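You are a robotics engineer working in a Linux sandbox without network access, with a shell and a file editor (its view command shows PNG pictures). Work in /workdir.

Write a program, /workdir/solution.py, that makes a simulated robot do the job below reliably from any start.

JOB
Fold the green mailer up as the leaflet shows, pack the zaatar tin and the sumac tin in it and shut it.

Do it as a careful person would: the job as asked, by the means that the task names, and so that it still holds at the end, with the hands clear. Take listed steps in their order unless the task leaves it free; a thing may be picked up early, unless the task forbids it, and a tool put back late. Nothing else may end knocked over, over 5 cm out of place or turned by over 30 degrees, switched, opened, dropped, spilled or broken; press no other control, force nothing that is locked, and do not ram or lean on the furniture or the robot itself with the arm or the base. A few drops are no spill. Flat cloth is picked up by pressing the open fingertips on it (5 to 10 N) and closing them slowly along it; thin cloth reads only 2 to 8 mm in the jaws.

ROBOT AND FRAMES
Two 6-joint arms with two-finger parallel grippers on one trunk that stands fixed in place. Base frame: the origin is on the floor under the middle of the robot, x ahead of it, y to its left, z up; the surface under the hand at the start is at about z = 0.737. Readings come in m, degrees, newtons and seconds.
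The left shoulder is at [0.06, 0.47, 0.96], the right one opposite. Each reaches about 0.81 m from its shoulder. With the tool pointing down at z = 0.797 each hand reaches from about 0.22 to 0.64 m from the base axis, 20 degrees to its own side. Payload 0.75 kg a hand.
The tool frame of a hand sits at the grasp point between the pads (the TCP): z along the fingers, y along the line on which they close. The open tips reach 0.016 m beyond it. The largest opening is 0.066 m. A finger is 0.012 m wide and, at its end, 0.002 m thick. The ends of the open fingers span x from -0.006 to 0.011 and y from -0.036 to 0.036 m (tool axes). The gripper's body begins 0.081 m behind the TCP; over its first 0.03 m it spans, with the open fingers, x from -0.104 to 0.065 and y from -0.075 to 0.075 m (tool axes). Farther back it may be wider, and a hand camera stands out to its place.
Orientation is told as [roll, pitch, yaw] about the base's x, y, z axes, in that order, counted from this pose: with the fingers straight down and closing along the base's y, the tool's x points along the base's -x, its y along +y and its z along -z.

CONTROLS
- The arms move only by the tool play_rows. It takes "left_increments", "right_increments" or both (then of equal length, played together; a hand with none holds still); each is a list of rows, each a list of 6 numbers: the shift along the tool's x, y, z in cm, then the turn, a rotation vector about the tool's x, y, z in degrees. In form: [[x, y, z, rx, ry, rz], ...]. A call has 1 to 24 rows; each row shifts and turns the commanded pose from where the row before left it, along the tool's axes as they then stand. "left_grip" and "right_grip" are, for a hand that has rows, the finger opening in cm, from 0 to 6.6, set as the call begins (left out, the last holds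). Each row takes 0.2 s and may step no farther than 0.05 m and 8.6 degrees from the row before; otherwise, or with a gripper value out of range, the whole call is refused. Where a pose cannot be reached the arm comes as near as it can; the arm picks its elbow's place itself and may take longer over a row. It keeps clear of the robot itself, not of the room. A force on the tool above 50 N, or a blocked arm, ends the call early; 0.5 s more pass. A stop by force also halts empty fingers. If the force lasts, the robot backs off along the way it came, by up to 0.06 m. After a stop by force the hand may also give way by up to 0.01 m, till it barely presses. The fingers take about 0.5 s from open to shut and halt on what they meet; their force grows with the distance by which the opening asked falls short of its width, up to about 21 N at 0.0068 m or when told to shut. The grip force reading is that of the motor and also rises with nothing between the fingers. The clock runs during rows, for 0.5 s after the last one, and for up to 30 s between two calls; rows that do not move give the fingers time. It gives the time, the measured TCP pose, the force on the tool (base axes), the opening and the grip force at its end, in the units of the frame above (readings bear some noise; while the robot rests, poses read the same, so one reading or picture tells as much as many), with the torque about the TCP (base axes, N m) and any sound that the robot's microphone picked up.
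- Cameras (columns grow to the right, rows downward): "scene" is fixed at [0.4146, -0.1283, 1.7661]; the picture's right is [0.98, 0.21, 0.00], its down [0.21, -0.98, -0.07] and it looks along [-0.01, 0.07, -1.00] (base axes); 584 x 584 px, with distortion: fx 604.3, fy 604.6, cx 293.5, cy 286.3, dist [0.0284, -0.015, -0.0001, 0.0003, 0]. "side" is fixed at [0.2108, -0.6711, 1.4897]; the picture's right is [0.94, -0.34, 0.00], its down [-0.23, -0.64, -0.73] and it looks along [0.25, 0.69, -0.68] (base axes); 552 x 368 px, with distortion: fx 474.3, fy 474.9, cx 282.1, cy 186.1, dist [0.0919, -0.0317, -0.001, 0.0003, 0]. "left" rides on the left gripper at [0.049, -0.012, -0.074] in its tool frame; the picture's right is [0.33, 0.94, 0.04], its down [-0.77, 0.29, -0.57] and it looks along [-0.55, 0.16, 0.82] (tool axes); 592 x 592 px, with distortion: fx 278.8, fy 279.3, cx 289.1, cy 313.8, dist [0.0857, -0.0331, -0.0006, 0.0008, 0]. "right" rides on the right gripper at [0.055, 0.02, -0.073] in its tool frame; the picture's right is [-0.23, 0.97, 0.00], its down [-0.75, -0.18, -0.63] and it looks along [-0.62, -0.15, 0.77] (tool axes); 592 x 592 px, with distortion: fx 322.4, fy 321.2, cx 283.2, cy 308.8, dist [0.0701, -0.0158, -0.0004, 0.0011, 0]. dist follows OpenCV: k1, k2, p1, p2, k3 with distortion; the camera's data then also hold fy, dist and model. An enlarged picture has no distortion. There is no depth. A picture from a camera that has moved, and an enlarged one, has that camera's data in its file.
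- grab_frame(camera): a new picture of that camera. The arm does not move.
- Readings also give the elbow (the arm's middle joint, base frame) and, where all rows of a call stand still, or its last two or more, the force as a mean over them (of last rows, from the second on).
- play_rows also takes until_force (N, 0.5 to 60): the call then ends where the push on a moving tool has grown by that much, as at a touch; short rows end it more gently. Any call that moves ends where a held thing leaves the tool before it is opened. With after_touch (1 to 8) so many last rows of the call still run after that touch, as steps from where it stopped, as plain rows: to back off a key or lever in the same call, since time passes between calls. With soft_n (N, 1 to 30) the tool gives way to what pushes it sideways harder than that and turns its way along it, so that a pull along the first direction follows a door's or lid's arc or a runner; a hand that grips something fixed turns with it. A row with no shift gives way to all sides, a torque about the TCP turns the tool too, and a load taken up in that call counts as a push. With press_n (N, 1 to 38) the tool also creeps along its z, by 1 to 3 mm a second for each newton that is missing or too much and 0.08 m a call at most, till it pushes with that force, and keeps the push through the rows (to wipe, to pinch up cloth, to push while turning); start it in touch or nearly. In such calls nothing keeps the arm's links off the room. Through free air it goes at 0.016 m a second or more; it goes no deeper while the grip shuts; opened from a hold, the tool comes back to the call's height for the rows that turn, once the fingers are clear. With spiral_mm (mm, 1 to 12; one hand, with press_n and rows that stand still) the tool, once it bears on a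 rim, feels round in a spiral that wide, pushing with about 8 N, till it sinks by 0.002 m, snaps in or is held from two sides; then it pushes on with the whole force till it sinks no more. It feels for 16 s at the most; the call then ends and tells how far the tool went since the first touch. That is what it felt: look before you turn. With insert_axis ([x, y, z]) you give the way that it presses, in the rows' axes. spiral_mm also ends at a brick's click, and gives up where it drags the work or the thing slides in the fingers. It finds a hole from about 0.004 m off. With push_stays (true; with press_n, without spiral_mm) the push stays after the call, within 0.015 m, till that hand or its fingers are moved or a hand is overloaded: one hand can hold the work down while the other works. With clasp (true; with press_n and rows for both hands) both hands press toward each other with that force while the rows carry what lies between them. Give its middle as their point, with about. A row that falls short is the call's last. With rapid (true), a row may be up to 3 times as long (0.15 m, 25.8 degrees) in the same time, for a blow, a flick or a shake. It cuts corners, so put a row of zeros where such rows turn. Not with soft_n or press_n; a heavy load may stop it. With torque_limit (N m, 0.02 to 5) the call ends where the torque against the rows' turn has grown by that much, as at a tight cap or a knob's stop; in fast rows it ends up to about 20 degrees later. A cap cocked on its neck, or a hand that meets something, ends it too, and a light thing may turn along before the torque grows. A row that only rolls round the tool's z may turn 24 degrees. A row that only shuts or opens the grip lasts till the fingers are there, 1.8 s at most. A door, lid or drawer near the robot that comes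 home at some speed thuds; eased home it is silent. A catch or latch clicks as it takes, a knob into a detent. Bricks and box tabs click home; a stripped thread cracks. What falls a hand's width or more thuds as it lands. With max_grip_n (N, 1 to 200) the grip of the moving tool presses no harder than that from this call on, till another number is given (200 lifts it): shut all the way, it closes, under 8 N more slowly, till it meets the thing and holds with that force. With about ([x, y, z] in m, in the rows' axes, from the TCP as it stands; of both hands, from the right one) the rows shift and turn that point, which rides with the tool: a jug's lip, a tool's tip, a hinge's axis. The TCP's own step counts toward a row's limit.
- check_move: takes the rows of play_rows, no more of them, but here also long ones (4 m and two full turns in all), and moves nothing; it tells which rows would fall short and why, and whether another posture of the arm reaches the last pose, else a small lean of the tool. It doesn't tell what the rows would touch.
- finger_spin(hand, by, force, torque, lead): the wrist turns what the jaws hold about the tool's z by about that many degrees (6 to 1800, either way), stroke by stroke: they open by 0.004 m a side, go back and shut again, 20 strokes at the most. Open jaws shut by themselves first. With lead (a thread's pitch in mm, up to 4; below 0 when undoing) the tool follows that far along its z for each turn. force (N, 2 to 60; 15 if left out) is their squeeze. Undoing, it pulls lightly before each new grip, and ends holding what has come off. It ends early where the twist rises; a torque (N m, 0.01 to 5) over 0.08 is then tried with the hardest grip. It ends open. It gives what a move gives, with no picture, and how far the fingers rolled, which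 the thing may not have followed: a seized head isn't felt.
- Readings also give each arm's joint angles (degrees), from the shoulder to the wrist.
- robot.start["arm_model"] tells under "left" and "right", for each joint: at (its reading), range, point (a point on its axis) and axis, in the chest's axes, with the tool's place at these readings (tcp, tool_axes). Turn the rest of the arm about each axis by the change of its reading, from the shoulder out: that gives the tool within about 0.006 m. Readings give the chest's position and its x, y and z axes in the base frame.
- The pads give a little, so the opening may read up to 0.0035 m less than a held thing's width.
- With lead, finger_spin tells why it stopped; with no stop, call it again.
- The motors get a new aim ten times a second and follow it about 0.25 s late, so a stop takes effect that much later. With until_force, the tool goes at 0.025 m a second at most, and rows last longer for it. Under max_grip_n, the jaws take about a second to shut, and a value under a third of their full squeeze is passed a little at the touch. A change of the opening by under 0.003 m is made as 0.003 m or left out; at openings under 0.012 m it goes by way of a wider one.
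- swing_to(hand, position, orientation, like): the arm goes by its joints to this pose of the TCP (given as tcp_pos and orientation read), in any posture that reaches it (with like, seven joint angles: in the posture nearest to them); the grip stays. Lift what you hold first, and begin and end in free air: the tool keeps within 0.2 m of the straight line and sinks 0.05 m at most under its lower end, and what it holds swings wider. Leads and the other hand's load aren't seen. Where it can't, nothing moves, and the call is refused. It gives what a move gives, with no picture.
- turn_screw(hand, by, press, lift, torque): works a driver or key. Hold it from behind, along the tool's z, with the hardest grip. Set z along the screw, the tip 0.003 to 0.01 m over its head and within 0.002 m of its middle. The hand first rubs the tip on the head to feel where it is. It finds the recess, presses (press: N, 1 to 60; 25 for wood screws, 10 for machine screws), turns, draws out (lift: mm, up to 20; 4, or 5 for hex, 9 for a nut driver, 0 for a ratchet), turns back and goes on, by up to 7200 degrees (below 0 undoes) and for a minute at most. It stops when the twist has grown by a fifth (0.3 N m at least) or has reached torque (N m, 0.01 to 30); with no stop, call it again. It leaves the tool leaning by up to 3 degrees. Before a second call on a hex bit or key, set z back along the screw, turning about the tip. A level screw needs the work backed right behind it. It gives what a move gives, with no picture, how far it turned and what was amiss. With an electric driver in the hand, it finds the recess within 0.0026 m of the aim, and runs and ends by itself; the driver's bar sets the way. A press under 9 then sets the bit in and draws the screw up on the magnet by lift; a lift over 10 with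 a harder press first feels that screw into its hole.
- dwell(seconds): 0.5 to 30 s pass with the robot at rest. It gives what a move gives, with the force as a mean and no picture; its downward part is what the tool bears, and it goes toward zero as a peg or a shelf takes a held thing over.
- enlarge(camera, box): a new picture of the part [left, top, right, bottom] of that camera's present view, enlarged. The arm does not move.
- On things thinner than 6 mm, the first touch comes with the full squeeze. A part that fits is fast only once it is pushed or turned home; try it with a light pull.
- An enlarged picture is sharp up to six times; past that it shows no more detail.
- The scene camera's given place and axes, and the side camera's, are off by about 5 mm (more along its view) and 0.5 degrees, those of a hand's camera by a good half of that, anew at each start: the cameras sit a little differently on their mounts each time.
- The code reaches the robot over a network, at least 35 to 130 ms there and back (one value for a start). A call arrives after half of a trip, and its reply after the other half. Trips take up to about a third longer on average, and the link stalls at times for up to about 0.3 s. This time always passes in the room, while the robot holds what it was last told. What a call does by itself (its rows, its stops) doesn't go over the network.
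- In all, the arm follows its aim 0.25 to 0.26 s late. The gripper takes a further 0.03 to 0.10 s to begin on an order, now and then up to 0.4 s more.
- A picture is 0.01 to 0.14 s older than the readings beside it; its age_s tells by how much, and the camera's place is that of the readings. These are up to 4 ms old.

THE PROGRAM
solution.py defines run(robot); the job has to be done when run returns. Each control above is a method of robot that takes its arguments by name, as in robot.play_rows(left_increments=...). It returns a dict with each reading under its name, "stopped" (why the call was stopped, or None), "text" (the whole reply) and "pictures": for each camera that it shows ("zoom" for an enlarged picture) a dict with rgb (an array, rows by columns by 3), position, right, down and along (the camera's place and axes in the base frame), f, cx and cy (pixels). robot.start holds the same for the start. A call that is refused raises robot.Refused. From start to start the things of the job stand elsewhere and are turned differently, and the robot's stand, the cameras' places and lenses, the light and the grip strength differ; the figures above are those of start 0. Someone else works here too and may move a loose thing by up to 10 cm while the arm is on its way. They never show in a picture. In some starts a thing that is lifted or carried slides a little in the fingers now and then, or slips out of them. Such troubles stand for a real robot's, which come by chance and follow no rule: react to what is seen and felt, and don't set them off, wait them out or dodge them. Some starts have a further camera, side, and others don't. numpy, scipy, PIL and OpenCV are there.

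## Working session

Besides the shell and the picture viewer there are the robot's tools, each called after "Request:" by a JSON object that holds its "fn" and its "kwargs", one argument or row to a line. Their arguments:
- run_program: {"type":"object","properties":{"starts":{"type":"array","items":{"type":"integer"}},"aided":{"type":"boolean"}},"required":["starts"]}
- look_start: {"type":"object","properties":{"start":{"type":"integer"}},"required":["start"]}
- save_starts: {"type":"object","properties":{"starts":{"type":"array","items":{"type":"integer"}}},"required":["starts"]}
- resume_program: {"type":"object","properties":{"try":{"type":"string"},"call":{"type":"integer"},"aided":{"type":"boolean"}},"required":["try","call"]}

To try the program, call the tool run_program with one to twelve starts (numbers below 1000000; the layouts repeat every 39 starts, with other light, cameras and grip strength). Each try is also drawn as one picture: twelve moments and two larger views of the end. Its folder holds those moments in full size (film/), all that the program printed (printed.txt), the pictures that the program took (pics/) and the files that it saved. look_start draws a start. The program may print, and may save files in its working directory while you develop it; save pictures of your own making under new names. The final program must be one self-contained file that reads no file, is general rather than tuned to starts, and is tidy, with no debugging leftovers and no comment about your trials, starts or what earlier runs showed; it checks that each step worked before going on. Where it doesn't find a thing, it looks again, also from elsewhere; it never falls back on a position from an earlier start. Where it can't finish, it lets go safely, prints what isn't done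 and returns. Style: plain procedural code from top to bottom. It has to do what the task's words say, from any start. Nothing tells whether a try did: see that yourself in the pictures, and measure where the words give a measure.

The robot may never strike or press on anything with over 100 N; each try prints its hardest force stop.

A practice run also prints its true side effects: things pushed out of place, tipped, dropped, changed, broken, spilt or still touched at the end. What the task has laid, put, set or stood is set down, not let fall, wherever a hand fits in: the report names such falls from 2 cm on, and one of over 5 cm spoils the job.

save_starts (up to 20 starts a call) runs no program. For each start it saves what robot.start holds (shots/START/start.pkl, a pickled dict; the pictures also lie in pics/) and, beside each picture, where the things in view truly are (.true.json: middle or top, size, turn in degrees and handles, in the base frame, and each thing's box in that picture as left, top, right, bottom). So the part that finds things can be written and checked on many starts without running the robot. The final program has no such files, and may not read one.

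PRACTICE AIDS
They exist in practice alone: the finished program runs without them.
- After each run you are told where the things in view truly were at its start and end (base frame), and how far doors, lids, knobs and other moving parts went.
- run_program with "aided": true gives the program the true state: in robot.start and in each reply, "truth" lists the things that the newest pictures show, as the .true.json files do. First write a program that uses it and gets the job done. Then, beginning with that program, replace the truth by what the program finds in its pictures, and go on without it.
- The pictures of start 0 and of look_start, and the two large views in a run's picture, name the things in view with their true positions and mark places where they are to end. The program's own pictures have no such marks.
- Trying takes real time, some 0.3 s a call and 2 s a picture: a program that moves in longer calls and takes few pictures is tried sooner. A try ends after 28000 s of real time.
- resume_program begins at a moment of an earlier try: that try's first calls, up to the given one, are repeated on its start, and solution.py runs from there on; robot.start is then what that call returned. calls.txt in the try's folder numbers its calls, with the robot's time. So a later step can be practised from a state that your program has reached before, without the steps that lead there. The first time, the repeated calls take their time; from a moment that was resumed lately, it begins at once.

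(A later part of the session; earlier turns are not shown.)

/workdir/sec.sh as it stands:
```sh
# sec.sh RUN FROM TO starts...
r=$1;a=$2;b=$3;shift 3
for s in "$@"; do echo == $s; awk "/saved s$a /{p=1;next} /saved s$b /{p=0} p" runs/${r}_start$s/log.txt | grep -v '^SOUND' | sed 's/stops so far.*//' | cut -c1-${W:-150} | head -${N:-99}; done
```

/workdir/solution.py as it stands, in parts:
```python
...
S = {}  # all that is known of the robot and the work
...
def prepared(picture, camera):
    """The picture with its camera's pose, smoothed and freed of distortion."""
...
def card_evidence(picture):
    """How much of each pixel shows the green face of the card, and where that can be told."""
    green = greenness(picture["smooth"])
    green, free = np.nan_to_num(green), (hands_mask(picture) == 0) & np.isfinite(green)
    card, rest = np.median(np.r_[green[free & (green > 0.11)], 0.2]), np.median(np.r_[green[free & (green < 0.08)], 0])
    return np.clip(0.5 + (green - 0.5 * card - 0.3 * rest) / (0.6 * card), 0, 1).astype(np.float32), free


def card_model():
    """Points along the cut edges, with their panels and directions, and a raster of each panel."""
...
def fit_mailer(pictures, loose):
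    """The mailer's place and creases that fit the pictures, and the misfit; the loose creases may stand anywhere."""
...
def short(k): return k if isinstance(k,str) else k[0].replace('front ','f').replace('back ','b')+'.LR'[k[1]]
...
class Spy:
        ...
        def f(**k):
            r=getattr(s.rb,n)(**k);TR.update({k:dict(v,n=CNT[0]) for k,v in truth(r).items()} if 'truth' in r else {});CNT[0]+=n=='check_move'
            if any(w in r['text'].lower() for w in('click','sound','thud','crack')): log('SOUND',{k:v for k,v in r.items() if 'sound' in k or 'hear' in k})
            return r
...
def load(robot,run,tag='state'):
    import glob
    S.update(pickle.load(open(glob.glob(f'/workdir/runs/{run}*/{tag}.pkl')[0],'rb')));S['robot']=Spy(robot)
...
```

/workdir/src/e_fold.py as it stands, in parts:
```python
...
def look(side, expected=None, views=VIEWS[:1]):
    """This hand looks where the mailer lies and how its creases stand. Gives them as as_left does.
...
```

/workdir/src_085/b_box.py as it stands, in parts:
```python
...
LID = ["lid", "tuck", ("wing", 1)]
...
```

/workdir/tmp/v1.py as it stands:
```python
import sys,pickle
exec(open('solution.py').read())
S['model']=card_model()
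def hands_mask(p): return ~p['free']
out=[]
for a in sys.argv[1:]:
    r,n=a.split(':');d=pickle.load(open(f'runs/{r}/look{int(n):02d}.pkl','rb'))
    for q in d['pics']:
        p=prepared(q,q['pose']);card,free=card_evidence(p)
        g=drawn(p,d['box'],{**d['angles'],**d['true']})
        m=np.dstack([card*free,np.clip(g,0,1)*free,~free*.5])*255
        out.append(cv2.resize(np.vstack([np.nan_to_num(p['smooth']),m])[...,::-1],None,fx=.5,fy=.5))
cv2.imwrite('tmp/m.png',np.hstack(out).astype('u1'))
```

```bash
cd /workdir && W=170 N=16 sh sec.sh 090 2 4 20 1 18; for d in runs/090_start* runs/085_start* runs/080_start* runs/078_start*; do echo ${d#runs/} $(grep -m1 "^top " $d/log.txt | grep -o '\(back\|lid\)=[0-9-]*') '|' $(grep "^top .*inner\|^bent .*outer" $d/log.txt | sed 's/^\(top\|bent\)/@\1=0/' | grep -o '@[a-z]*\|\(outer\|top\|inner\)[LR]=[0-9-]*' | sed 's/outer/o/;s/inner/i/;s/top\([LR]\)/t\1/;s/=//'); done; ls runs/090_start23 runs/090_start23/film | tr '\n' ' '
```

```text
== 20
L1 66
('in', 5, -1, 1) box[-3,0,3,-1,0]
top Re[-22,21,-5]F[9,6,-3]  back=2 lid=5
L2 back=4 68
('in', 5, -2, 2) box[-3,0,3,0,0] back=-0 lid=2
top Re[-11,7,-3]F[11,0,-1]  back=17 lid=45 wingR=7
L3 back=8/2 lid=5/14 85
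over Re[-4,4,0]F[8,5,-1]  back=2 lid=13 wingR=1
L4 back=9/2 lid=3/13 89
FAIL t 211.0 the back wall fell back lift_back_wall:1506
L5 front=-2 back=6/2 lid=7? outerL=-0 topL=-1 innerL=1 fearL=3/0 bearL=-7/0 248
L6 front=-1 back=7/2 lid=5? outerR=-1 topR=0 innerR=2 fearR=3 bearR=-3 164
L7 back=8/2 lid=5? 85
over Re[-4,4,1]F[7,6,-2] 
L8 back=9/3 lid=4/13 90
FAIL t 261.6 the back wall fell back lift_back_wall:1506
== 1
L1 72
('in', 5, -1, 2) box[-3,0,3,0,0]
top Re[-3,2,0]F[12,1,1]  back=23 lid=31 wingR=8
L2 back=7 lid=4/8 186
over Re[-2,4,1]F[8,7,-2]  back=72 lid=25 wingR=3
L3 back=36/31 lid=4/11 108
saved s3 t 199.7
slid Le[12,8,0]F[-7,5,12] Re[10,-7,0]F[-8,-5,11] box[86,0,3,1,0] back=31 lid=11 wingR=1
L4 back=36/28 wingR=-5/1 [3, -3, 0] 279
L5 back=34/28 wingL=-4/0 212
over Re[-1,2,-1]F[1,0,5] box[-9,3,3,-1,0] back=28 lid=23 wingR=4
L6 back=66/62 lid=4/12 [-6, 3, -1] 121
== 18
FAIL t 243.8 left hand would fall short: row 9, 10 (row 9: the arm would meet the robot's body; short by 0.004 m and 1.0 de lift_back_wall:1502 hold_down:344 touch_down:2
FAIL t 251.5 left hand would fall short: row 10 (row 10: the arm would meet the robot's body; short by 0.006 m and 1.0 degr lift_back_wall:1502 hold_down:344 touch_down:2
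090_start1 back=23 lid=31 | @top tR10 iR52 @bent oR94 tR14 iR60 @top tL12 iL46 @bent oL90 tL16 iL82
090_start10 |
090_start12 |
090_start14 back=35 lid=14 | @top tR24 iR45 @bent oR92 tR13 iR66 @top oL-0 tL39 iL17 @bent oL87 tL75 iL16
090_start16 back=34 lid=15 | @top tR13 iR46 @bent oR92 iR63 @top tL12 iL50 @bent oL90 tL20 iL77
090_start18 |
090_start20 back=2 lid=5 |
090_start21 back=23 lid=32 | @top tR9 iR56 @bent oR92 tR12 iR62 @top tL13 iL52 @bent oL88 tL15 iL82
090_start23 back=18 lid=38 | @top tR12 iR48 @bent oR91 tR23 iR63 @top oL2 tL14 iL62 @bent oL24 tL8 iL44 @bent oL81 tL13 iL92
090_start25 back=26 lid=27 | @top tR23 iR40 @bent oR92 tR18 iR60 @top tL11 iL51 @bent oL90 tL16 iL79
090_start3 back=25 lid=27 | @top tR15 iR51 @bent oR94 iR61 @top tL11 iL54 @bent oL90 tL13 iL78
090_start6 back=34 lid=15 | @top tR10 iR52 @bent oR92 iR67 @top tL12 iL51 @bent oL90 tL16 iL83
085_start11 back=34 lid=15 | @top tR19 iR41 @bent oR92 tR11 iR68
085_start15 back=34 lid=14 | @top tR1 iR1 @top tR16 iR52 @bent oR91 tR7 iR73 @top tL9 iL54 @bent oL90 tL16 iL80
085_start19 back=34 lid=15 | @top tR11 iR60 @bent oR92 tR5 iR80
085_start2 back=35 lid=14 | @top tR18 iR39 @bent oR92 tR8 iR76 @top tL13 iL51 @bent oL90 tL15 iL82
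085_start22 back=34 lid=15 | @top tR16 iR40 @bent oR92 tR12 iR66
085_start28 back=34 lid=14 | @top tR12 iR49 @bent oR92 tR7 iR74 @top oL1 tL15 iL53 @bent oL90 iL80
085_start31 back=35 lid=14 | @top tR7 iR55 @bent oR92 iR76 @top oL-0 tL18 iL42 @bent oL90 tL20 iL72
085_start36 back=33 lid=16 | @top tR15 iR46 @bent oR91 tR11 iR78
085_start4 back=34 lid=15 | @top tR11 iR48 @bent oR89 tR2 iR82 @top tL14 iL46 @bent oL90 tL16 iL75
085_start9 back=34 lid=15 | @top tR18 iR44 @bent oR92 tR12 iR66 @top tL13 iL48 @bent oL90 tL18 iL75
080_start13 back=35 lid=14 | @top tR18 iR45 @bent oR94 tR12 iR66 @top tL9 iL51 @bent oL87 tL14 iL84
080_start15 back=34 lid=14 | @top tR25 iR34 @bent oR92 tR15 iR70
080_start17 back=4 | @top oR1 tR36 iR15 @top tR43 iR14 @bent oR91 tR37 iR46 @top tL22 iL33 @bent oL90 tL54 iL35
080_start2 back=35 lid=14 | @top tR20 iR39 @bent oR89 tR3 iR82
080_start22 back=6 lid=-2 | @top tR37 iR21 @bent oR91 tR32 iR52
080_start27 back=35 lid=14 | @top iR4 @top tR16 iR50 @bent oR90 tR10 iR81
080_start28 back=6 lid=-1 | @top tR-2 iR3 @top tR11 iR52 @bent oR91 tR5 iR78
080_start30 back=35 lid=14 | @top tR3 iR13 @top tR19 iR51 @bent oR94 tR10 iR67 @top tL39 iL16 @bent oL90 tL71 iL14
080_start36 back=3 | @top tR15 iR46 @bent oR92 tR9 iR72
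080_start9 back=34 lid=14 | @top tR40 iR16 @bent oR91 tR34 iR58
078_start0 back=35 lid=14 | @top tR19 iR44 @bent oR92 tR9 iR73 @top tL26 iL31 @bent oL89 tL59
078_start13 back=35 lid=14 | @top tR23 iR35 @bent oR94 tR17 iR62
078_start17 |
078_start2 back=5 | @top tR39 iR17 @bent oR91 tR30 iR56
078_start22 back=6 lid=-2 | @top tR34 iR23 @bent oR91 tR30 iR55 @top tL23 iL37 @bent oL90 tL53
078_start24 back=35 lid=14 | @top tR19 iR47 @bent oR94 tR12 iR65 @top tL2 iL2 @top tL18 iL48 @bent oL12 tL4 iL19 @bent oL90 tL18 iL70
078_start27 back=35 lid=14 | @top tR18 iR41 @bent oR92 tR11 iR72
078_start30 back=35 lid=14 | @top tR40 iR17 @bent oR91 tR36 iR54 @top tL21 iL36 @top oL7 tL22 iL41 @bent oL89 tL25 iL64
078_start33 back=35 lid=14 | @top tR18 iR42 @bent oR92 tR10 iR70 @top tL10 iL55 @bent oL90 tL19 iL78
078_start5 back=34 lid=14 | @top iR8 @top tR14 iR55 @bent oR94 tR9 iR70 @top tL20 iL41 @bent oL90 tL24 iL71
runs/090_start23: calls.txt film film.png log.txt look01.pkl look02.pkl look03.pkl look04.pkl look05.pkl look06.pkl look07.pkl look08.pkl look09.pkl look10.pkl look11.pkl look12.pkl look13.pkl look14.pkl look15.pkl look16.pkl look17.pkl look18.pkl look19.pkl look20.pkl look21.pkl look22.pkl look23.pkl look24.pkl look25.pkl look26.pkl look27.pkl look28.pkl look29.pkl look30.pkl look31.pkl look32.pkl look33.pkl look34.pkl look35.pkl look36.pkl look37.pkl look38.pkl look39.pkl look40.pkl look41.pkl pics printed.txt s1.pkl s10.pkl s2.pkl s3.pkl s4.pkl s5.pkl s6.pkl s7.pkl s8.pkl s9.pkl solution.py  runs/090_start23/film: 00_0s.png 01_23s.png 02_68s.png 03_99s.png 04_134s.png 05_217s.png 06_305s.png 07_478s.png 08_562s.png 09_662s.png 10_826s.png 11_955s.png 
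```

```bash
cd /workdir
sed -n '/^def hands_mask/,$p' src/c_eye.py; cat tmp/v3.py
```

```text
def hands_mask(picture):
    """Marks where the fingers and the other hand may hide things."""
    mask = np.zeros(picture["rgb"].shape[:2], np.uint8)
    for side in HAND:
        gap = opening(side) / 2
        # Each part tapers from one section (x from, x to, y from, y to, z) to another.
        parts = [((-8, 8, g * (gap - 2), g * (gap + 4), 2), (-28, 26, g * (gap - 2), g * (gap + 24), -66)) for g in HAND]
        if side != picture["side"]:
            parts += [((-28, 26, -gap - 24, gap + 24, -60), (-38, 34, -78, 78, -88)),
                      ((-38, 34, -78, 78, -84), (-38, 34, -78, 78, -116)),
                      ((-70, 68, -34, 34, -76), (-115, 40, -34, 34, -105)),
                      ((-115, 68, -34, 34, -100), (-115, 40, -34, 34, -155)),
                      ((-40, 40, -40, 40, -110), (-40, 40, -40, 40, -250))]
        for part in parts:
            points = [(x, y, cut[4]) for cut in np.linspace(*part, 12) for x in cut[:2] for y in cut[2:4]]
            points = apply(S["box"] @ here(side), points)
            points = points[apply(np.linalg.inv(picture["pose"]), points)[:, 2] > 8]
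            if len(points):
                cv2.fillConvexPoly(mask, cv2.convexHull(project(picture, points).round().astype(np.int32)), 1)
    return mask


def card_evidence(picture):
    """How much of each pixel shows the green face of the card, and where that can be told."""
    green = greenness(picture["smooth"])
    green, free = np.nan_to_num(green), (hands_mask(picture) == 0) & np.isfinite(green)
    card, rest = np.median(np.r_[green[free & (green > 0.11)], 0.2]), np.median(np.r_[green[free & (green < 0.08)], 0])
    return np.clip(0.5 + (green - 0.5 * card - 0.3 * rest) / (0.6 * card), 0, 1).astype(np.float32), free


def card_model():
    """Points along the cut edges, with their panels and directions, and a raster of each panel."""
    frames, rasters = panels({}), np.zeros((len(PANELS), 256, 256), np.uint8)
    for raster, name in zip(rasters, PANELS):
        cv2.fillPoly(raster, [np.round(np.add(PANELS[name][3], 128)).astype(np.int32)], 1)
    rims = []
    for i, name in enumerate(PANELS):
        for point, direction in zip(*rim_points(name, 2)):
            joined = [other for other in PANELS if name in (other, PANELS[other][0])]
            if all(abs(apply(np.linalg.inv(frames[other]) @ frames[name], point)[0]) > 0.5 for other in joined):
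                rims.append((i, (*point, 1), direction))
    return *map(np.array, zip(*rims)), rasters


def drawn(picture, box, angles):
    """The green that the mailer, placed and folded so, would show in a picture: its faces, but not its cut edges."""
    owner, points, directions, rasters = S["model"]
    frames = box @ np.array([*panels(angles).values()][1:])
    covered = np.zeros(picture["rgb"].shape[:2], np.uint8)
    for T, (*_, outline) in zip(frames, PANELS.values()):
        pixels = project(picture, apply(T, [(x, y, z) for x, y in outline for z in (-1.2, 1.2)]))
        cv2.fillConvexPoly(covered, cv2.convexHull((np.clip(pixels, -3000, 3000) * 16).astype(np.int32)), 1, shift=4)

    points = (frames[owner] @ points[..., None])[:, :3, 0]
    outward = np.cross((frames[owner, :3, :3] @ directions[..., None])[..., 0], frames[owner, :3, 2])
    eye = picture["pose"][:3, 3]
    depth = np.maximum((points - eye) @ picture["pose"][:3, 2], 60)
    area = 2 * CARD * ((eye - points) * outward).sum(1) * picture["f"] ** 2 / depth**3
    points, area = (points + outward * 0.5)[area > 0], area[area > 0]
    local = (np.vstack([eye, points]) - frames[:, None, :3, 3]) @ frames[:, :3, :3]
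    part = local[:, :1, 2] / (local[:, :1, 2] - local[:, 1:, 2] + 1e-9)
    hit = np.clip(local[:, :1] + (local[:, 1:] - local[:, :1]) * part[..., None] + 128.5, 0, 255).astype(int)
    hidden = (rasters[np.arange(len(frames))[:, None], hit[..., 1], hit[..., 0]] & (part > 0) & (part < 0.985)).any(0)
    pixels, green = project(picture, points).round().astype(int), covered.astype(np.float32)
    shown = ~hidden & ((pixels >= 0) & (pixels < green.shape[::-1])).all(1)
    np.subtract.at(green, (pixels[shown, 1], pixels[shown, 0]), area[shown])
    return green


def fit_mailer(pictures, loose):
    """The mailer's place and creases that fit the pictures, and the misfit; the loose creases may stand anywhere."""
    names = list(PANELS)[1:]
    known = np.array([S["angles"].get(name, 0) for name in names])
    # The unknowns: the creases' changes, the mailer's shift and turn, and a small shift of each camera.
    slack = [0.1 if name in S["locked"] else 25 if name in loose and name[0] != "top" else 2 for name in names]
    slack = np.r_[slack, 4, 4, 2, [0.7] * 2 * len(pictures)]
    unit = dict(zip(names, np.eye(len(slack))))
    beyond = {"lid": "tuck", ("outer", 1): ("inner", 1), ("outer", -1): ("inner", -1)}  # creases that are sought together

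    def state(x):
        return S["box"] @ level(np.insert(x[len(names):], 2, 0)), dict(zip(names, known + x[:len(names)]))

    def misses(x, blur=2):
        (box, angles), parts = state(x), [x / slack]
        for picture, slip in zip(pictures, x[len(names) + 3:].reshape(-1, 2)):
            miss = (drawn(picture, shifted(box, *picture["pose"][:3, :2] @ slip), angles) - picture["card"]) * picture["free"]
            for _ in range(blur):
                miss = cv2.pyrDown(miss) * 2
            parts.append(miss.ravel() / 2)
        return np.concatenate(parts)

    def best(candidates, blur=2):
        return min(candidates, key=lambda x: (misses(x, blur) ** 2).sum())

    def refined(x, blur):
        slopes = np.array([misses(x + d, blur) - misses(x - d, blur) for d in np.eye(len(x))]) / 2
        step = np.linalg.solve(slopes @ slopes.T, slopes @ misses(x, blur))
        return best([x - part * step for part in (0, 0.5, 1, 2, 4)], blur)

    x = np.zeros(len(slack))
    strides = np.eye(len(x))[len(names):len(names) + 3] * [[1], [1], [0.4]]
    for stride in (32,) * 5 + (16,) * 3:
        x = best([x, *(x + stride * strides), *(x - stride * strides)], 4)
    for blurs in ((3, 3), (3, 2, 2, 2)):
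        for name in loose:
            turns, bends = np.arange(0, 112, 3), [0]
            if name in beyond:
                turns, bends = turns[:32:2], [unit[beyond[name]] * a for a in range(-60, 61, 12)]
            x = best([x] + [x + unit[name] * (a - state(x)[1][name]) + bend for a in turns for bend in bends])
        for blur in blurs:
            x = refined(x, blur)
    for picture in pictures:  # other green things, like the leaflet's drawings, are no misfit
        picture["free"] &= cv2.dilate(drawn(picture, *state(x)), np.ones((61, 61))) > 0
    return *state(x), (misses(x) ** 2).sum() / len(pictures)


import os;os.environ['OMP_NUM_THREADS']='1';os.environ['OPENBLAS_NUM_THREADS']='1'
import sys,pickle,glob,time
exec(open('solution.py').read())
S['model']=card_model()
def hands_mask(p): return ~p['free']
def one(f):
    d=pickle.load(open(f,'rb'));S['box']=d['box']
    if sys.argv[2] not in str(d['tag']): return
    S['angles']=d['angles'];S['locked']=[k for k,v in d['angles'].items() if abs(v-90)<.3 and k not in d['tag'] and abs(d['angles'].get(('top',-1),0)-90)<1 and ('top',-1) not in d['tag']]
    P=[prepared(q,q['pose']) for q in d['pics']]
    for p in P: p['card'],p['free']=card_evidence(p)
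    t=time.time();b,a,e=fit_mailer(P,d['tag'])
    return f[5:-4],round(e),'%.0fs'%(time.time()-t),*['%s=%.0f/%.0f'%(short(k),a[k],d['true'].get(k,-99)) for k in d['tag']]
from multiprocessing import Pool
for r in Pool(2).map(one,sorted(glob.glob(f'runs/{sys.argv[1]}*/look*.pkl')),1):
    if r: print(*r)
```

```bash
cd /workdir && nproc && cat > tmp/v4.py <<'E'
import os;os.environ['OMP_NUM_THREADS']='1';os.environ['OPENBLAS_NUM_THREADS']='1'
import sys,pickle,glob,time
exec(open('solution.py').read().replace('beyond = {"lid": "tuck",','beyond = {"back":"lid","lid": "tuck",').replace('range(-60, 61, 12)]','(range(-60, 61, 12) if name!="back" else range(-6,19,6))]').replace('turns[:32:2]','turns[:32:2-(name=="back")]'))
S['model']=card_model()
def hands_mask(p): return ~p['free']
def one(f):
    d=pickle.load(open(f,'rb'));S['box']=d['box']
    if d['tag']!=['back']: return
    S['angles']=d['angles'];S['locked']=[]
    P=[prepared(q,q['pose']) for q in d['pics']]
    for p in P: p['card'],p['free']=card_evidence(p)
    t=time.time();b,a,e=fit_mailer(P,['back','lid'])
    return f[5:-4],round(e),*['%s=%.0f/%.0f'%(short(k),a[k],d['true'].get(k,-99)) for k in ('back','lid','tuck')]
from multiprocessing import Pool
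for r in Pool(2).map(one,sorted(glob.glob(f'runs/090_start[12]*/look0[1-7].pkl')),1):
    if r: print(*r)
E
python tmp/v4.py; python tmp/v1.py 090_start1:2 090_start1:3 090_start1:6
```

```text
2
090_start1/look02 180 back=2/5 lid=11/-99 tuck=0/-99
090_start1/look03 95 back=32/31 lid=11/-99 tuck=0/-99
090_start1/look06 93 back=62/-99 lid=12/-99 tuck=-0/-99
090_start14/look02 44 back=9/10 lid=1/-99 tuck=0/-99
090_start14/look03 51 back=32/35 lid=4/-99 tuck=0/-99
090_start14/look06 45 back=65/-99 lid=3/-99 tuck=0/-99
090_start16/look02 106 back=8/8 lid=-2/-99 tuck=-0/-99
090_start16/look03 151 back=34/34 lid=2/-99 tuck=-0/-99
090_start16/look06 69 back=65/-99 lid=3/-99 tuck=0/-99
090_start20/look02 66 back=0/2 lid=7/-99 tuck=-0/-99
090_start20/look03 66 back=2/2 lid=15/-99 tuck=-0/-99
090_start20/look04 71 back=1/2 lid=15/-99 tuck=-0/-99
090_start21/look02 383 back=5/5 lid=7/-99 tuck=0/-99
090_start21/look03 459 back=29/30 lid=13/-99 tuck=-0/-99
090_start21/look06 55 back=62/-99 lid=14/-99 tuck=0/-99
090_start23/look04 159 back=3/2 lid=10/-99 tuck=-0/-99
090_start23/look05 152 back=5/4 lid=17/-99 tuck=-0/-99
090_start23/look06 225 back=25/24 lid=18/-99 tuck=-0/-99
090_start25/look02 762 back=-11/5 lid=50/-99 tuck=6/-99
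090_start25/look03 104 back=31/32 lid=12/-99 tuck=0/-99
090_start25/look06 46 back=65/-99 lid=10/-99 tuck=0/-99
```

View /workdir/tmp/m.png

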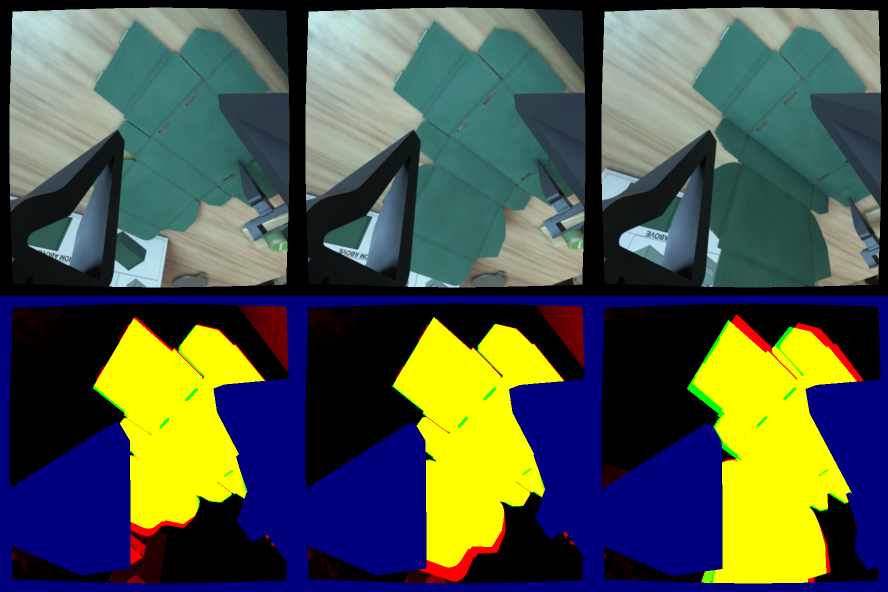

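```bash
cd /workdir && wc -l src/*.py && cat src/a_arm.py src/b_box.py
```

```text
  346 src/a_arm.py
   63 src/b_box.py
  372 src/c_eye.py
  218 src/d_job.py
  111 src/dev.py
   57 src/dry.py
  295 src/e_fold.py
  184 src/f_shut.py
   27 src/fake.py
  253 src/g_main.py
    4 src/x.py
 1930 total
"""Folds the green mailer, packs the two tins in it and shuts it.

Lengths are in mm, angles in degrees, forces in N. A hand is named by its side: +1 left, -1 right.
A hand's pose has the tool's axes and lies between the fingertips. Poses of the work are given in
the mailer's frame: origin in the middle of its bottom, x toward the lid, y to the left, z up.
"""
import re
from contextlib import suppress

import cv2
import numpy as np
from scipy.ndimage import map_coordinates
from scipy.optimize import least_squares
from scipy.spatial.transform import Rotation

S = {}  # all that is known of the robot and the work


class Failed(Exception):
    """A step could not be done."""


def check(holds, trouble):
    if not holds:
        raise Failed(trouble)


# ---------------------------------------------------------------- geometry

def cos(angle):
    return np.cos(np.radians(angle))


def sin(angle):
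    return np.sin(np.radians(angle))


def rot(axes, angles):
    return Rotation.from_euler(axes, angles, degrees=True).as_matrix()


def pose(point=(0, 0, 0), axes=np.eye(3)):
    T = np.eye(4)
    T[:3, :3], T[:3, 3] = axes, point
    return T


def twist(x):
    """The pose made of a shift x[:3] and a rotation vector x[3:]."""
    return pose(x[:3], Rotation.from_rotvec(x[3:6], degrees=True).as_matrix())


def difference(A, B):
    """The twist that leads from A to B, in the axes of A."""
    D = np.linalg.inv(A) @ B
    return np.r_[D[:3, 3], Rotation.from_matrix(D[:3, :3]).as_rotvec(degrees=True)]


def apply(T, points):
    return np.asarray(points) @ T[:3, :3].T + T[:3, 3]


def shifted(T, x=0, y=0, z=0):
    return pose((x, y, z)) @ T


def back_off(T, distance):
    return T @ pose((0, 0, -distance))


def mirrored(T, side):
    """A pose laid out for the left side, taken to the given side."""
    M = np.diag([1.0, side, 1, 1])
    return M @ T @ M


def heading(T):
    return np.degrees(np.arctan2(T[1, 0], T[0, 0]))


# ---------------------------------------------------------------- the arms

HAND = {1: "left", -1: "right"}
DOWN = np.diag([-1.0, 1, -1])
TIP = pose((2.5, 0, 16))
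UPPER_ARM, FOREARM, WRIST = np.array([59.55, 0, 300]), 300, 199.7
JOINT_LOW = np.array([-174, -103, 3, -174, 8, -174])
JOINT_HIGH = np.array([174, 69.5, 177, 174, 125, 174])
STIFFNESS = np.array([1.5, 5.9, 5.5, 0.3, 1.7, 0.25])  # N m per degree
HULL = [(x, y * g, z) for x, y, z in ((-35, 75, -86), (30, 75, -86), (66, 32, -76), (-107, 25, -100)) for g in HAND]
FRICTION = np.array([0.14, 0.18, 0.42, 0.1, 0.2, 0.11])  # degrees by which a joint trails


def shoulder(side):
    return np.array([60.0, 470 * side, 960])


def forward(side, q):
    """The hand's pose (base frame) at the joint angles q."""
    waist = rot("z", q[0])
    forearm = waist @ rot("y", q[1] + q[2] - 90)
    R = forearm @ rot("XYX", q[3:]) @ rot("y", 90)
    elbow = shoulder(side) + waist @ rot("y", q[1]) @ UPPER_ARM
    return pose(elbow + forearm[:, 0] * FOREARM + R[:, 2] * WRIST, R) @ TIP


def inverse(side, T):
    """The joint angles for a pose of the hand (base frame)."""
    w = apply(T @ np.linalg.inv(TIP), (0, 0, -WRIST)) - shoulder(side)
    out, far, upper = np.hypot(w[0], w[1]), np.linalg.norm(w), np.linalg.norm(UPPER_ARM)
    rise = np.arctan2(w[2], out) + np.arccos(np.clip((upper**2 + far**2 - FOREARM**2) / (2 * upper * far), -1, 1))
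    waist = np.degrees(np.arctan2(w[1], w[0]))
    lift = 90 - np.degrees(rise + np.arctan2(UPPER_ARM[0], UPPER_ARM[2]))
    dip = np.degrees(np.arctan2(upper * np.sin(rise) - w[2], out - upper * np.cos(rise)))
    wrist = Rotation.from_matrix(rot("ZY", [waist, dip]).T @ T[:3, :3] @ rot("y", -90))
    return np.r_[waist, lift, dip + 90 - lift, wrist.as_euler("XYX", degrees=True)]


def body_room(T):
    """How far the gripper's body keeps off the trunk, allowing for a push that lowers it."""
    return (apply(T, HULL)[:, ::2] - (188, 852)).max(1).min()


def in_reach(side, T):
    q = inverse(side, T)
    return abs(forward(side, q) - T).max() < 0.1 and min(*(q - JOINT_LOW), *(JOINT_HIGH - q), body_room(T)) > 0


def reachable(side, T):
    """The pose itself (base frame), or else the least leaning of it that the arm reaches."""
    def leaning(x):
        return T @ twist(np.r_[0, 0, 0, x])

    def excess(x):
        q = inverse(side, leaning(x))
        stretch = np.linalg.norm(apply(leaning(x) @ np.linalg.inv(TIP), (0, 0, -WRIST)) - shoulder(side)) - 598
        limits = np.r_[q - JOINT_HIGH, JOINT_LOW - q, stretch, -body_room(leaning(x))]
        return np.r_[x / 30, np.maximum(limits + 0.5, 0)]

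    x = np.zeros(3) if in_reach(side, T) else least_squares(excess, np.zeros(3), diff_step=1e-3).x
    if np.linalg.norm(x) > 25 or not in_reach(side, leaning(x)):
        raise Failed(f"the {HAND[side]} arm does not reach")
    return leaning(x)


def between(side, A, B, part):
    """A pose on the straight way from A to B (base frame), on which the wrist never winds past its ends."""
    q = (1 - part) * inverse(side, A) + part * inverse(side, B)
    return pose((1 - part) * A[:3, 3] + part * B[:3, 3], forward(side, q)[:3, :3])


def lead(side, q, moving, force):
    """By how much the soft joints must be led to stand at q and push with that force at the tips."""
    waist = rot("z", q[0])
    forearm = waist @ rot("YX", [q[1] + q[2] - 90, q[3]])
    along = (forearm @ rot("y", q[4]))[:, 0]
    elbow = shoulder(side) + waist @ rot("y", q[1]) @ UPPER_ARM
    wrist = elbow + forearm[:, 0] * FOREARM
    axes = np.array([waist[:, 2], waist[:, 1], waist[:, 1], forearm[:, 0], forearm[:, 1], along])
    pivots = np.array([shoulder(side), shoulder(side), elbow, wrist, wrist, wrist])

    def torques(point, push):
        return (np.cross(point - pivots, push) * axes).sum(1) / 1000

    weight = (torques(0.3 * shoulder(side) + 0.7 * elbow, (0, 0, 7.85)) * [0, 1, 0, 0, 0, 0]
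              + torques((elbow + wrist) / 2, (0, 0, 7.35)) + torques(wrist + along * 100, (0, 0, 7.35)))
    sag = weight * [0, 0.15, 0.25, 0, 0, 0] + [0, 0, 0, 0, 0.2, 0]
    drag = moving * (FRICTION + abs(weight) * [0, 0.085, 0, 0, 0, 0])
    return sag + drag + torques(forward(side, q)[:3, 3], force) / STIFFNESS


def read_pose(side):
    reply, name = S["reply"], HAND[side]
    return pose(np.array(reply[name + "_tcp_pos"]) * 1000, rot("xyz", reply[name + "_orientation"]) @ DOWN) @ TIP


def joints(side):
    """The true joint angles: the readings with their calibrated offsets."""
    return inverse(side, read_pose(side)) + S["offsets"][side]


def here(side):
    """Where the hand is, in the mailer's frame."""
    return np.linalg.inv(S["box"]) @ forward(side, joints(side))


def aimed(side):
    """Where the hand was last sent, in the mailer's frame."""
    return np.linalg.inv(S["box"]) @ S["aim"][side]


def opening(side):
    return S["reply"][HAND[side] + "_grip_width"] * 1000


def pin(side):
    """Makes an arm's command known by swinging it there. It is not known well at the start or after a stop."""
    if side in S["adrift"]:
        tcp, name = S["command"][side] @ np.linalg.inv(TIP), HAND[side]
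        angles = Rotation.from_matrix(tcp[:3, :3] @ DOWN).as_euler("xyz", degrees=True)
        with suppress(S["robot"].Refused):
            S["reply"] = S["robot"].swing_to(hand=name, position=(tcp[:3, 3] / 1000).tolist(), orientation=angles.tolist(),
                                             like=S["reply"][name + "_joint angles"])
            S["adrift"].remove(side)


def guess_commands():
    """The robot holds its arms where they have come to stand."""
    for side in HAND:
        q = inverse(side, read_pose(side))
        S["command"][side] = forward(side, q + 0.75 * lead(side, q, 0, (0, 0, 0)))
    S["adrift"] = set(HAND)


def play(commands, grip):
    """Sends lists of commanded poses (base frame) as rows, after checking that none falls short."""
    while any(commands.values()):
        rows = {}
        for side, poses in commands.items():
            chain = np.array([S["command"][side]] + poses[:24]) @ np.linalg.inv(TIP)
            rows[HAND[side] + "_increments"] = [(difference(A, B) * [0.1, 0.1, 0.1, 1, 1, 1]).tolist()
                                                for A, B in zip(chain, chain[1:])]
        verdict = S["robot"].check_move(**rows)["text"]
        if "short" in verdict:
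            raise Failed(verdict)
        grips = {HAND[side] + "_grip": float(width) / 10 for side, width in grip.items()}
        S["reply"] = S["robot"].play_rows(**rows, **grips)
        S["clicks"] += str(S["reply"].get("heard")).count("click")
        stopped = S["reply"]["stopped"]
        if not stopped:
            S["command"].update({side: poses[:24][-1] for side, poses in commands.items()})
            commands = {side: poses[24:] for side, poses in commands.items()}
            continue
        standing = dict(S["command"])
        guess_commands()
        show('STOP', HAND)  # DEV
        if "left the tool" not in stopped:
            for side in HAND:
                S["aim"][side], S["force"][side] = forward(side, joints(side)), np.zeros(3)
            raise Failed(stopped)
        # Card that springs away from between the fingers also ends a call: take it up where it ended.
        done = int(re.search(r"\d+", stopped).group()) - 1
        count = max(map(len, commands.values()))
        commands = {side: commands.get(side, [standing[side]] * count)[done:] for side in HAND}


def move(paths, step=25, grip=None, force=None, rest=1):
    """Moves the hands through poses {side: pose or list}, at most step mm a row.

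    force {side: vector or list} is what the tips are to push with at those poses.
    """
    paths = {side: [reachable(side, S["box"] @ T) for T in np.reshape(path, (-1, 4, 4))] for side, path in paths.items()}
    count = max(map(len, paths.values()))
    pushes = {side: np.broadcast_to((force or {}).get(side, 0.0), (count, 3)) @ S["box"][:3, :3].T for side in paths}
    before = {side: joints(side) for side in paths}
    commands = {side: [] for side in paths}
    aim, push = dict(S["aim"]), dict(S["force"])
    for i in range(count):
        ways = {side: difference(aim[side], paths[side][i]) for side in paths}
        rows = max(max(np.linalg.norm(way[:3]) / step, np.linalg.norm(way[3:]) / min(6, step),
                       np.linalg.norm(pushes[side][i] - push[side]) / 8) for side, way in ways.items())
        rows = max(1, int(np.ceil(rows)))
        for side in paths:
            for part in np.arange(1, rows + 1) / rows:
                q = inverse(side, reachable(side, between(side, aim[side], paths[side][i], part)))
                change, before[side] = q - before[side], q
                S["moving"][side] = np.where(abs(change) > 0.03, np.sign(change), S["moving"][side])
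                ahead = lead(side, q, S["moving"][side], push[side] + (pushes[side][i] - push[side]) * part)
                commands[side].append(forward(side, q + ahead - S["offsets"][side]))
            aim[side], push[side] = paths[side][i], pushes[side][i]
    chain = {side: [S["command"][side]] for side in paths}
    for targets in zip(*commands.values()):
        ways = [difference(chain[side][-1], T) for side, T in zip(paths, targets)]
        rows = 1 + int(max(max(np.linalg.norm(way[:3]) / 48, np.linalg.norm(way[3:]) / 8.4) for way in ways))
        for side, way in zip(paths, ways):
            chain[side] += [chain[side][-1] @ twist(way * (j + 1) / rows) for j in range(rows)]
    play({side: poses[1:] + poses[-1:] * rest for side, poses in chain.items()}, grip or {})
    S["aim"], S["force"] = aim, push


def tool(point, lean=0, toward=0, spin=0):
    """Tips at point, the hand leaning toward that azimuth; at spin 0 the fingers close along y."""
    return pose(point, rot("ZYZ", [toward, lean, spin - toward]) @ DOWN)


def touch_down(poses, newtons):
    """Sets the fingertips {side: pose} down on what lies there. Gives the poses in which they bear.

    The joints give by up to a millimetre for each newton, so the push also finds a surface that lies lower.
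    """
    move(poses, force={side: (0, 0, newtons / 2) for side in poses}, rest=0)
    move({side: [T] * 5 for side, T in poses.items()},
         force={side: [(0, 0, z * newtons) for z in (0.2, -0.1, -0.4, -0.7, -1)] for side in poses})
    for _ in range(5):
        found = {side: pose(here(side)[:3, 3], T[:3, :3]) for side, T in poses.items()}
        move(found, force={side: (0, 0, -newtons) for side in poses}, rest=0)
        if max((found[side] - here(side))[2, 3] for side in poses) < 1.2:
            break
        log('sinks', [(found[side] - here(side))[2, 3].round(1) for side in poses])  # DEV
    return found


def begin(robot):
    S.update(robot=robot, reply=robot.start, box=pose(), table=742, model=card_model())
    S.update(angles={}, locked=[], tins={}, cameras={}, clicks=0)
    for key in ("offsets", "mount", "moving"):
        S[key] = {side: np.zeros(6) for side in HAND}
    S["force"] = {side: np.zeros(3) for side in HAND}
    S["aim"], S["command"] = {side: read_pose(side) for side in HAND}, {}
    guess_commands()


def slide(paths, newtons):
    """Draws what lies under the pressing fingertips along these paths, and makes up for what it trails."""
    force = {}
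    for side, path in paths.items():
        way = (path[-1] - path[0])[:3, 3]
        # An arm that stretches digs in if it meets more friction than it is led for, one that pulls if it meets less.
        stretches = way @ (path[0][:3, 3] - apply(np.linalg.inv(S["box"]), shoulder(side))) > 0
        force[side] = ((0.6 if stretches else 0.3) * way / (np.linalg.norm(way) + 2) - (0, 0, 1)) * newtons
    move(paths, 10, force=force)
    if len(paths) == 1:
        move({side: shifted(path[-1], *(path[-1] - here(side))[:2, 3])}, 5, force=force)


def lift_off(sides, height):
    """Takes the push away, then lifts the hands."""
    move({side: [here(side), shifted(here(side), z=8), shifted(aimed(side), z=height)] for side in sides}, rest=0)


def work(side, path, step=25, grip=None, force=(0, 0, 0), rest=1):
    """Moves one hand through poses laid out for the left side. A hand that holds the work down leans against its push."""
    paths, forces = {side: mirrored(np.reshape(path, (-1, 4, 4)), side)}, {side: np.array(force) * (1, side, 1)}
    holds = S["force"][-side] @ S["aim"][-side][:3, 2] > 16
    if holds and (forces[side][..., :2].any() or S["force"][-side][:2].any()):
        paths[-side] = [aimed(-side)] * len(paths[side])
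        forces[-side] = forces[side] * (-0.6, -0.6, 0) + S["force"][-side] * (0, 0, 1)
    move(paths, step, None if grip is None else {side: grip}, forces, rest)


def hold_down(side, T, newtons=25, grip=40, height=70):
    """One hand comes down on the card at a pose laid out for the left side and stays pressing."""
    work(side, [shifted(T, z=height), shifted(T, z=15)], 35, grip, rest=0)
    touch_down({side: mirrored(T, side)}, newtons)


# ---------------------------------------------------------------- the mailer

def symmetric(half):
    return half + [(x, -y) for x, y in half[::-1]]


CARD, BOARD, TIN = 3.0, 10, 28  # thicknesses
TINS = ("zaatar", "sumac")
EAR = [(0, 3.5), (51, 3.5), (55, 7), (55, 37.5), (30.5, 51), (0, 53.5)]
WING = [(0, 2), (11.8, 5), (20.8, 12), (30.3, 23), (38.1, 36), (46.1, 52.5), (46.1, 92), (0, 108.5)]

# Each panel: its parent, its crease's place and heading in the parent's frame, and its outline in
# its own frame, in which x runs away from the crease and z points into the finished box.
PANELS = {
    "bottom": (None, (0, 0), 0, symmetric([(59, 93.2), (-59, 93.2)])),
    "front": ("bottom", (-59, 0), 180, symmetric([(44.4, 2.8), (47.2, 7.8), (55, 11), (55, 90), (0, 90)])),
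    "back": ("bottom", (59, 0), 0, symmetric([(55, 90), (0, 90)])),
    "lid": ("back", (55, 0), 0, symmetric([(115, 82.3), (0, 82.3)])),
    "tuck": ("lid", (115, 0), 0,
             symmetric([(49.3, 55.6), (47.6, 64), (42.9, 71.2), (35.7, 75.9), (27.3, 77.6), (0, 77.6)])),
}
for g in HAND:
    PANELS["outer", g] = ("bottom", (0, 93.2 * g), 90 * g, symmetric([(55.1, 60.5), (0, 60.5)]))
    PANELS["top", g] = (("outer", g), (55.1, 0), 0, symmetric([(6.9, 56.2), (0, 56.5)]))
    PANELS["inner", g] = (("top", g), (6.9, 0), 0, symmetric([(53.1, 53.5), (0, 56.2)]))
    PANELS["front ear", g] = ("front", (0, -90 * g), -90 * g, [(x, y * g) for x, y in EAR][::g])
    PANELS["back ear", g] = ("back", (0, 90 * g), 90 * g, [(x, -y * g) for x, y in EAR][::-g])
    PANELS["wing", g] = ("lid", (0, 82.2 * g), 90 * g, [(x, -y * g) for x, y in WING][::-g])
SIDE_WALL = [("outer", 1), ("top", 1), ("inner", 1)]
WALLS = ["front", "back", ("front ear", 1), ("back ear", 1)] + SIDE_WALL
LID = ["lid", "tuck", ("wing", 1)]


def panels(angles):
    """The frames of all panels in the mailer's frame, with the creases at these angles."""
    frames = {None: np.eye(4)}
    for name, (parent, (x, y), turn, _) in PANELS.items():
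        c, s, C, Z = cos(turn), sin(turn), cos(angles.get(name, 0)), sin(angles.get(name, 0))
        frames[name] = frames[parent] @ [[c * C, -s, -c * Z, x], [s * C, c, -s * Z, y], [Z, 0, C, 0], [0, 0, 0, 1]]
    return frames


def crease(name, angles):
    """The frame of a panel as it would lie unfolded."""
    return panel(name, {**angles, name: 0})


def panel(name, angles):
    return panels(angles)[name]


def pad(hinge, angle, point, rise, slant, gap, flip=1, turn=0):
    """The hand with the end of its outer pad at a point of a panel that stands at angle about hinge.

    The hand itself stands at the angle rise about the hinge, slants along it and is turned about the
    upright. The fingers are gap apart; flip is the direction along the hinge in which the camera sits.
    """
    z = -np.array([cos(rise) * cos(slant), sin(slant), sin(rise) * cos(slant)])
    y = -flip * np.array([-sin(rise), 0, cos(rise)])
    axes = rot("z", turn) @ np.c_[np.cross(y, z), y, z]
    return hinge @ pose(rot("y", -angle) @ point, axes) @ pose((0, -flip * gap / 2, 0))
```

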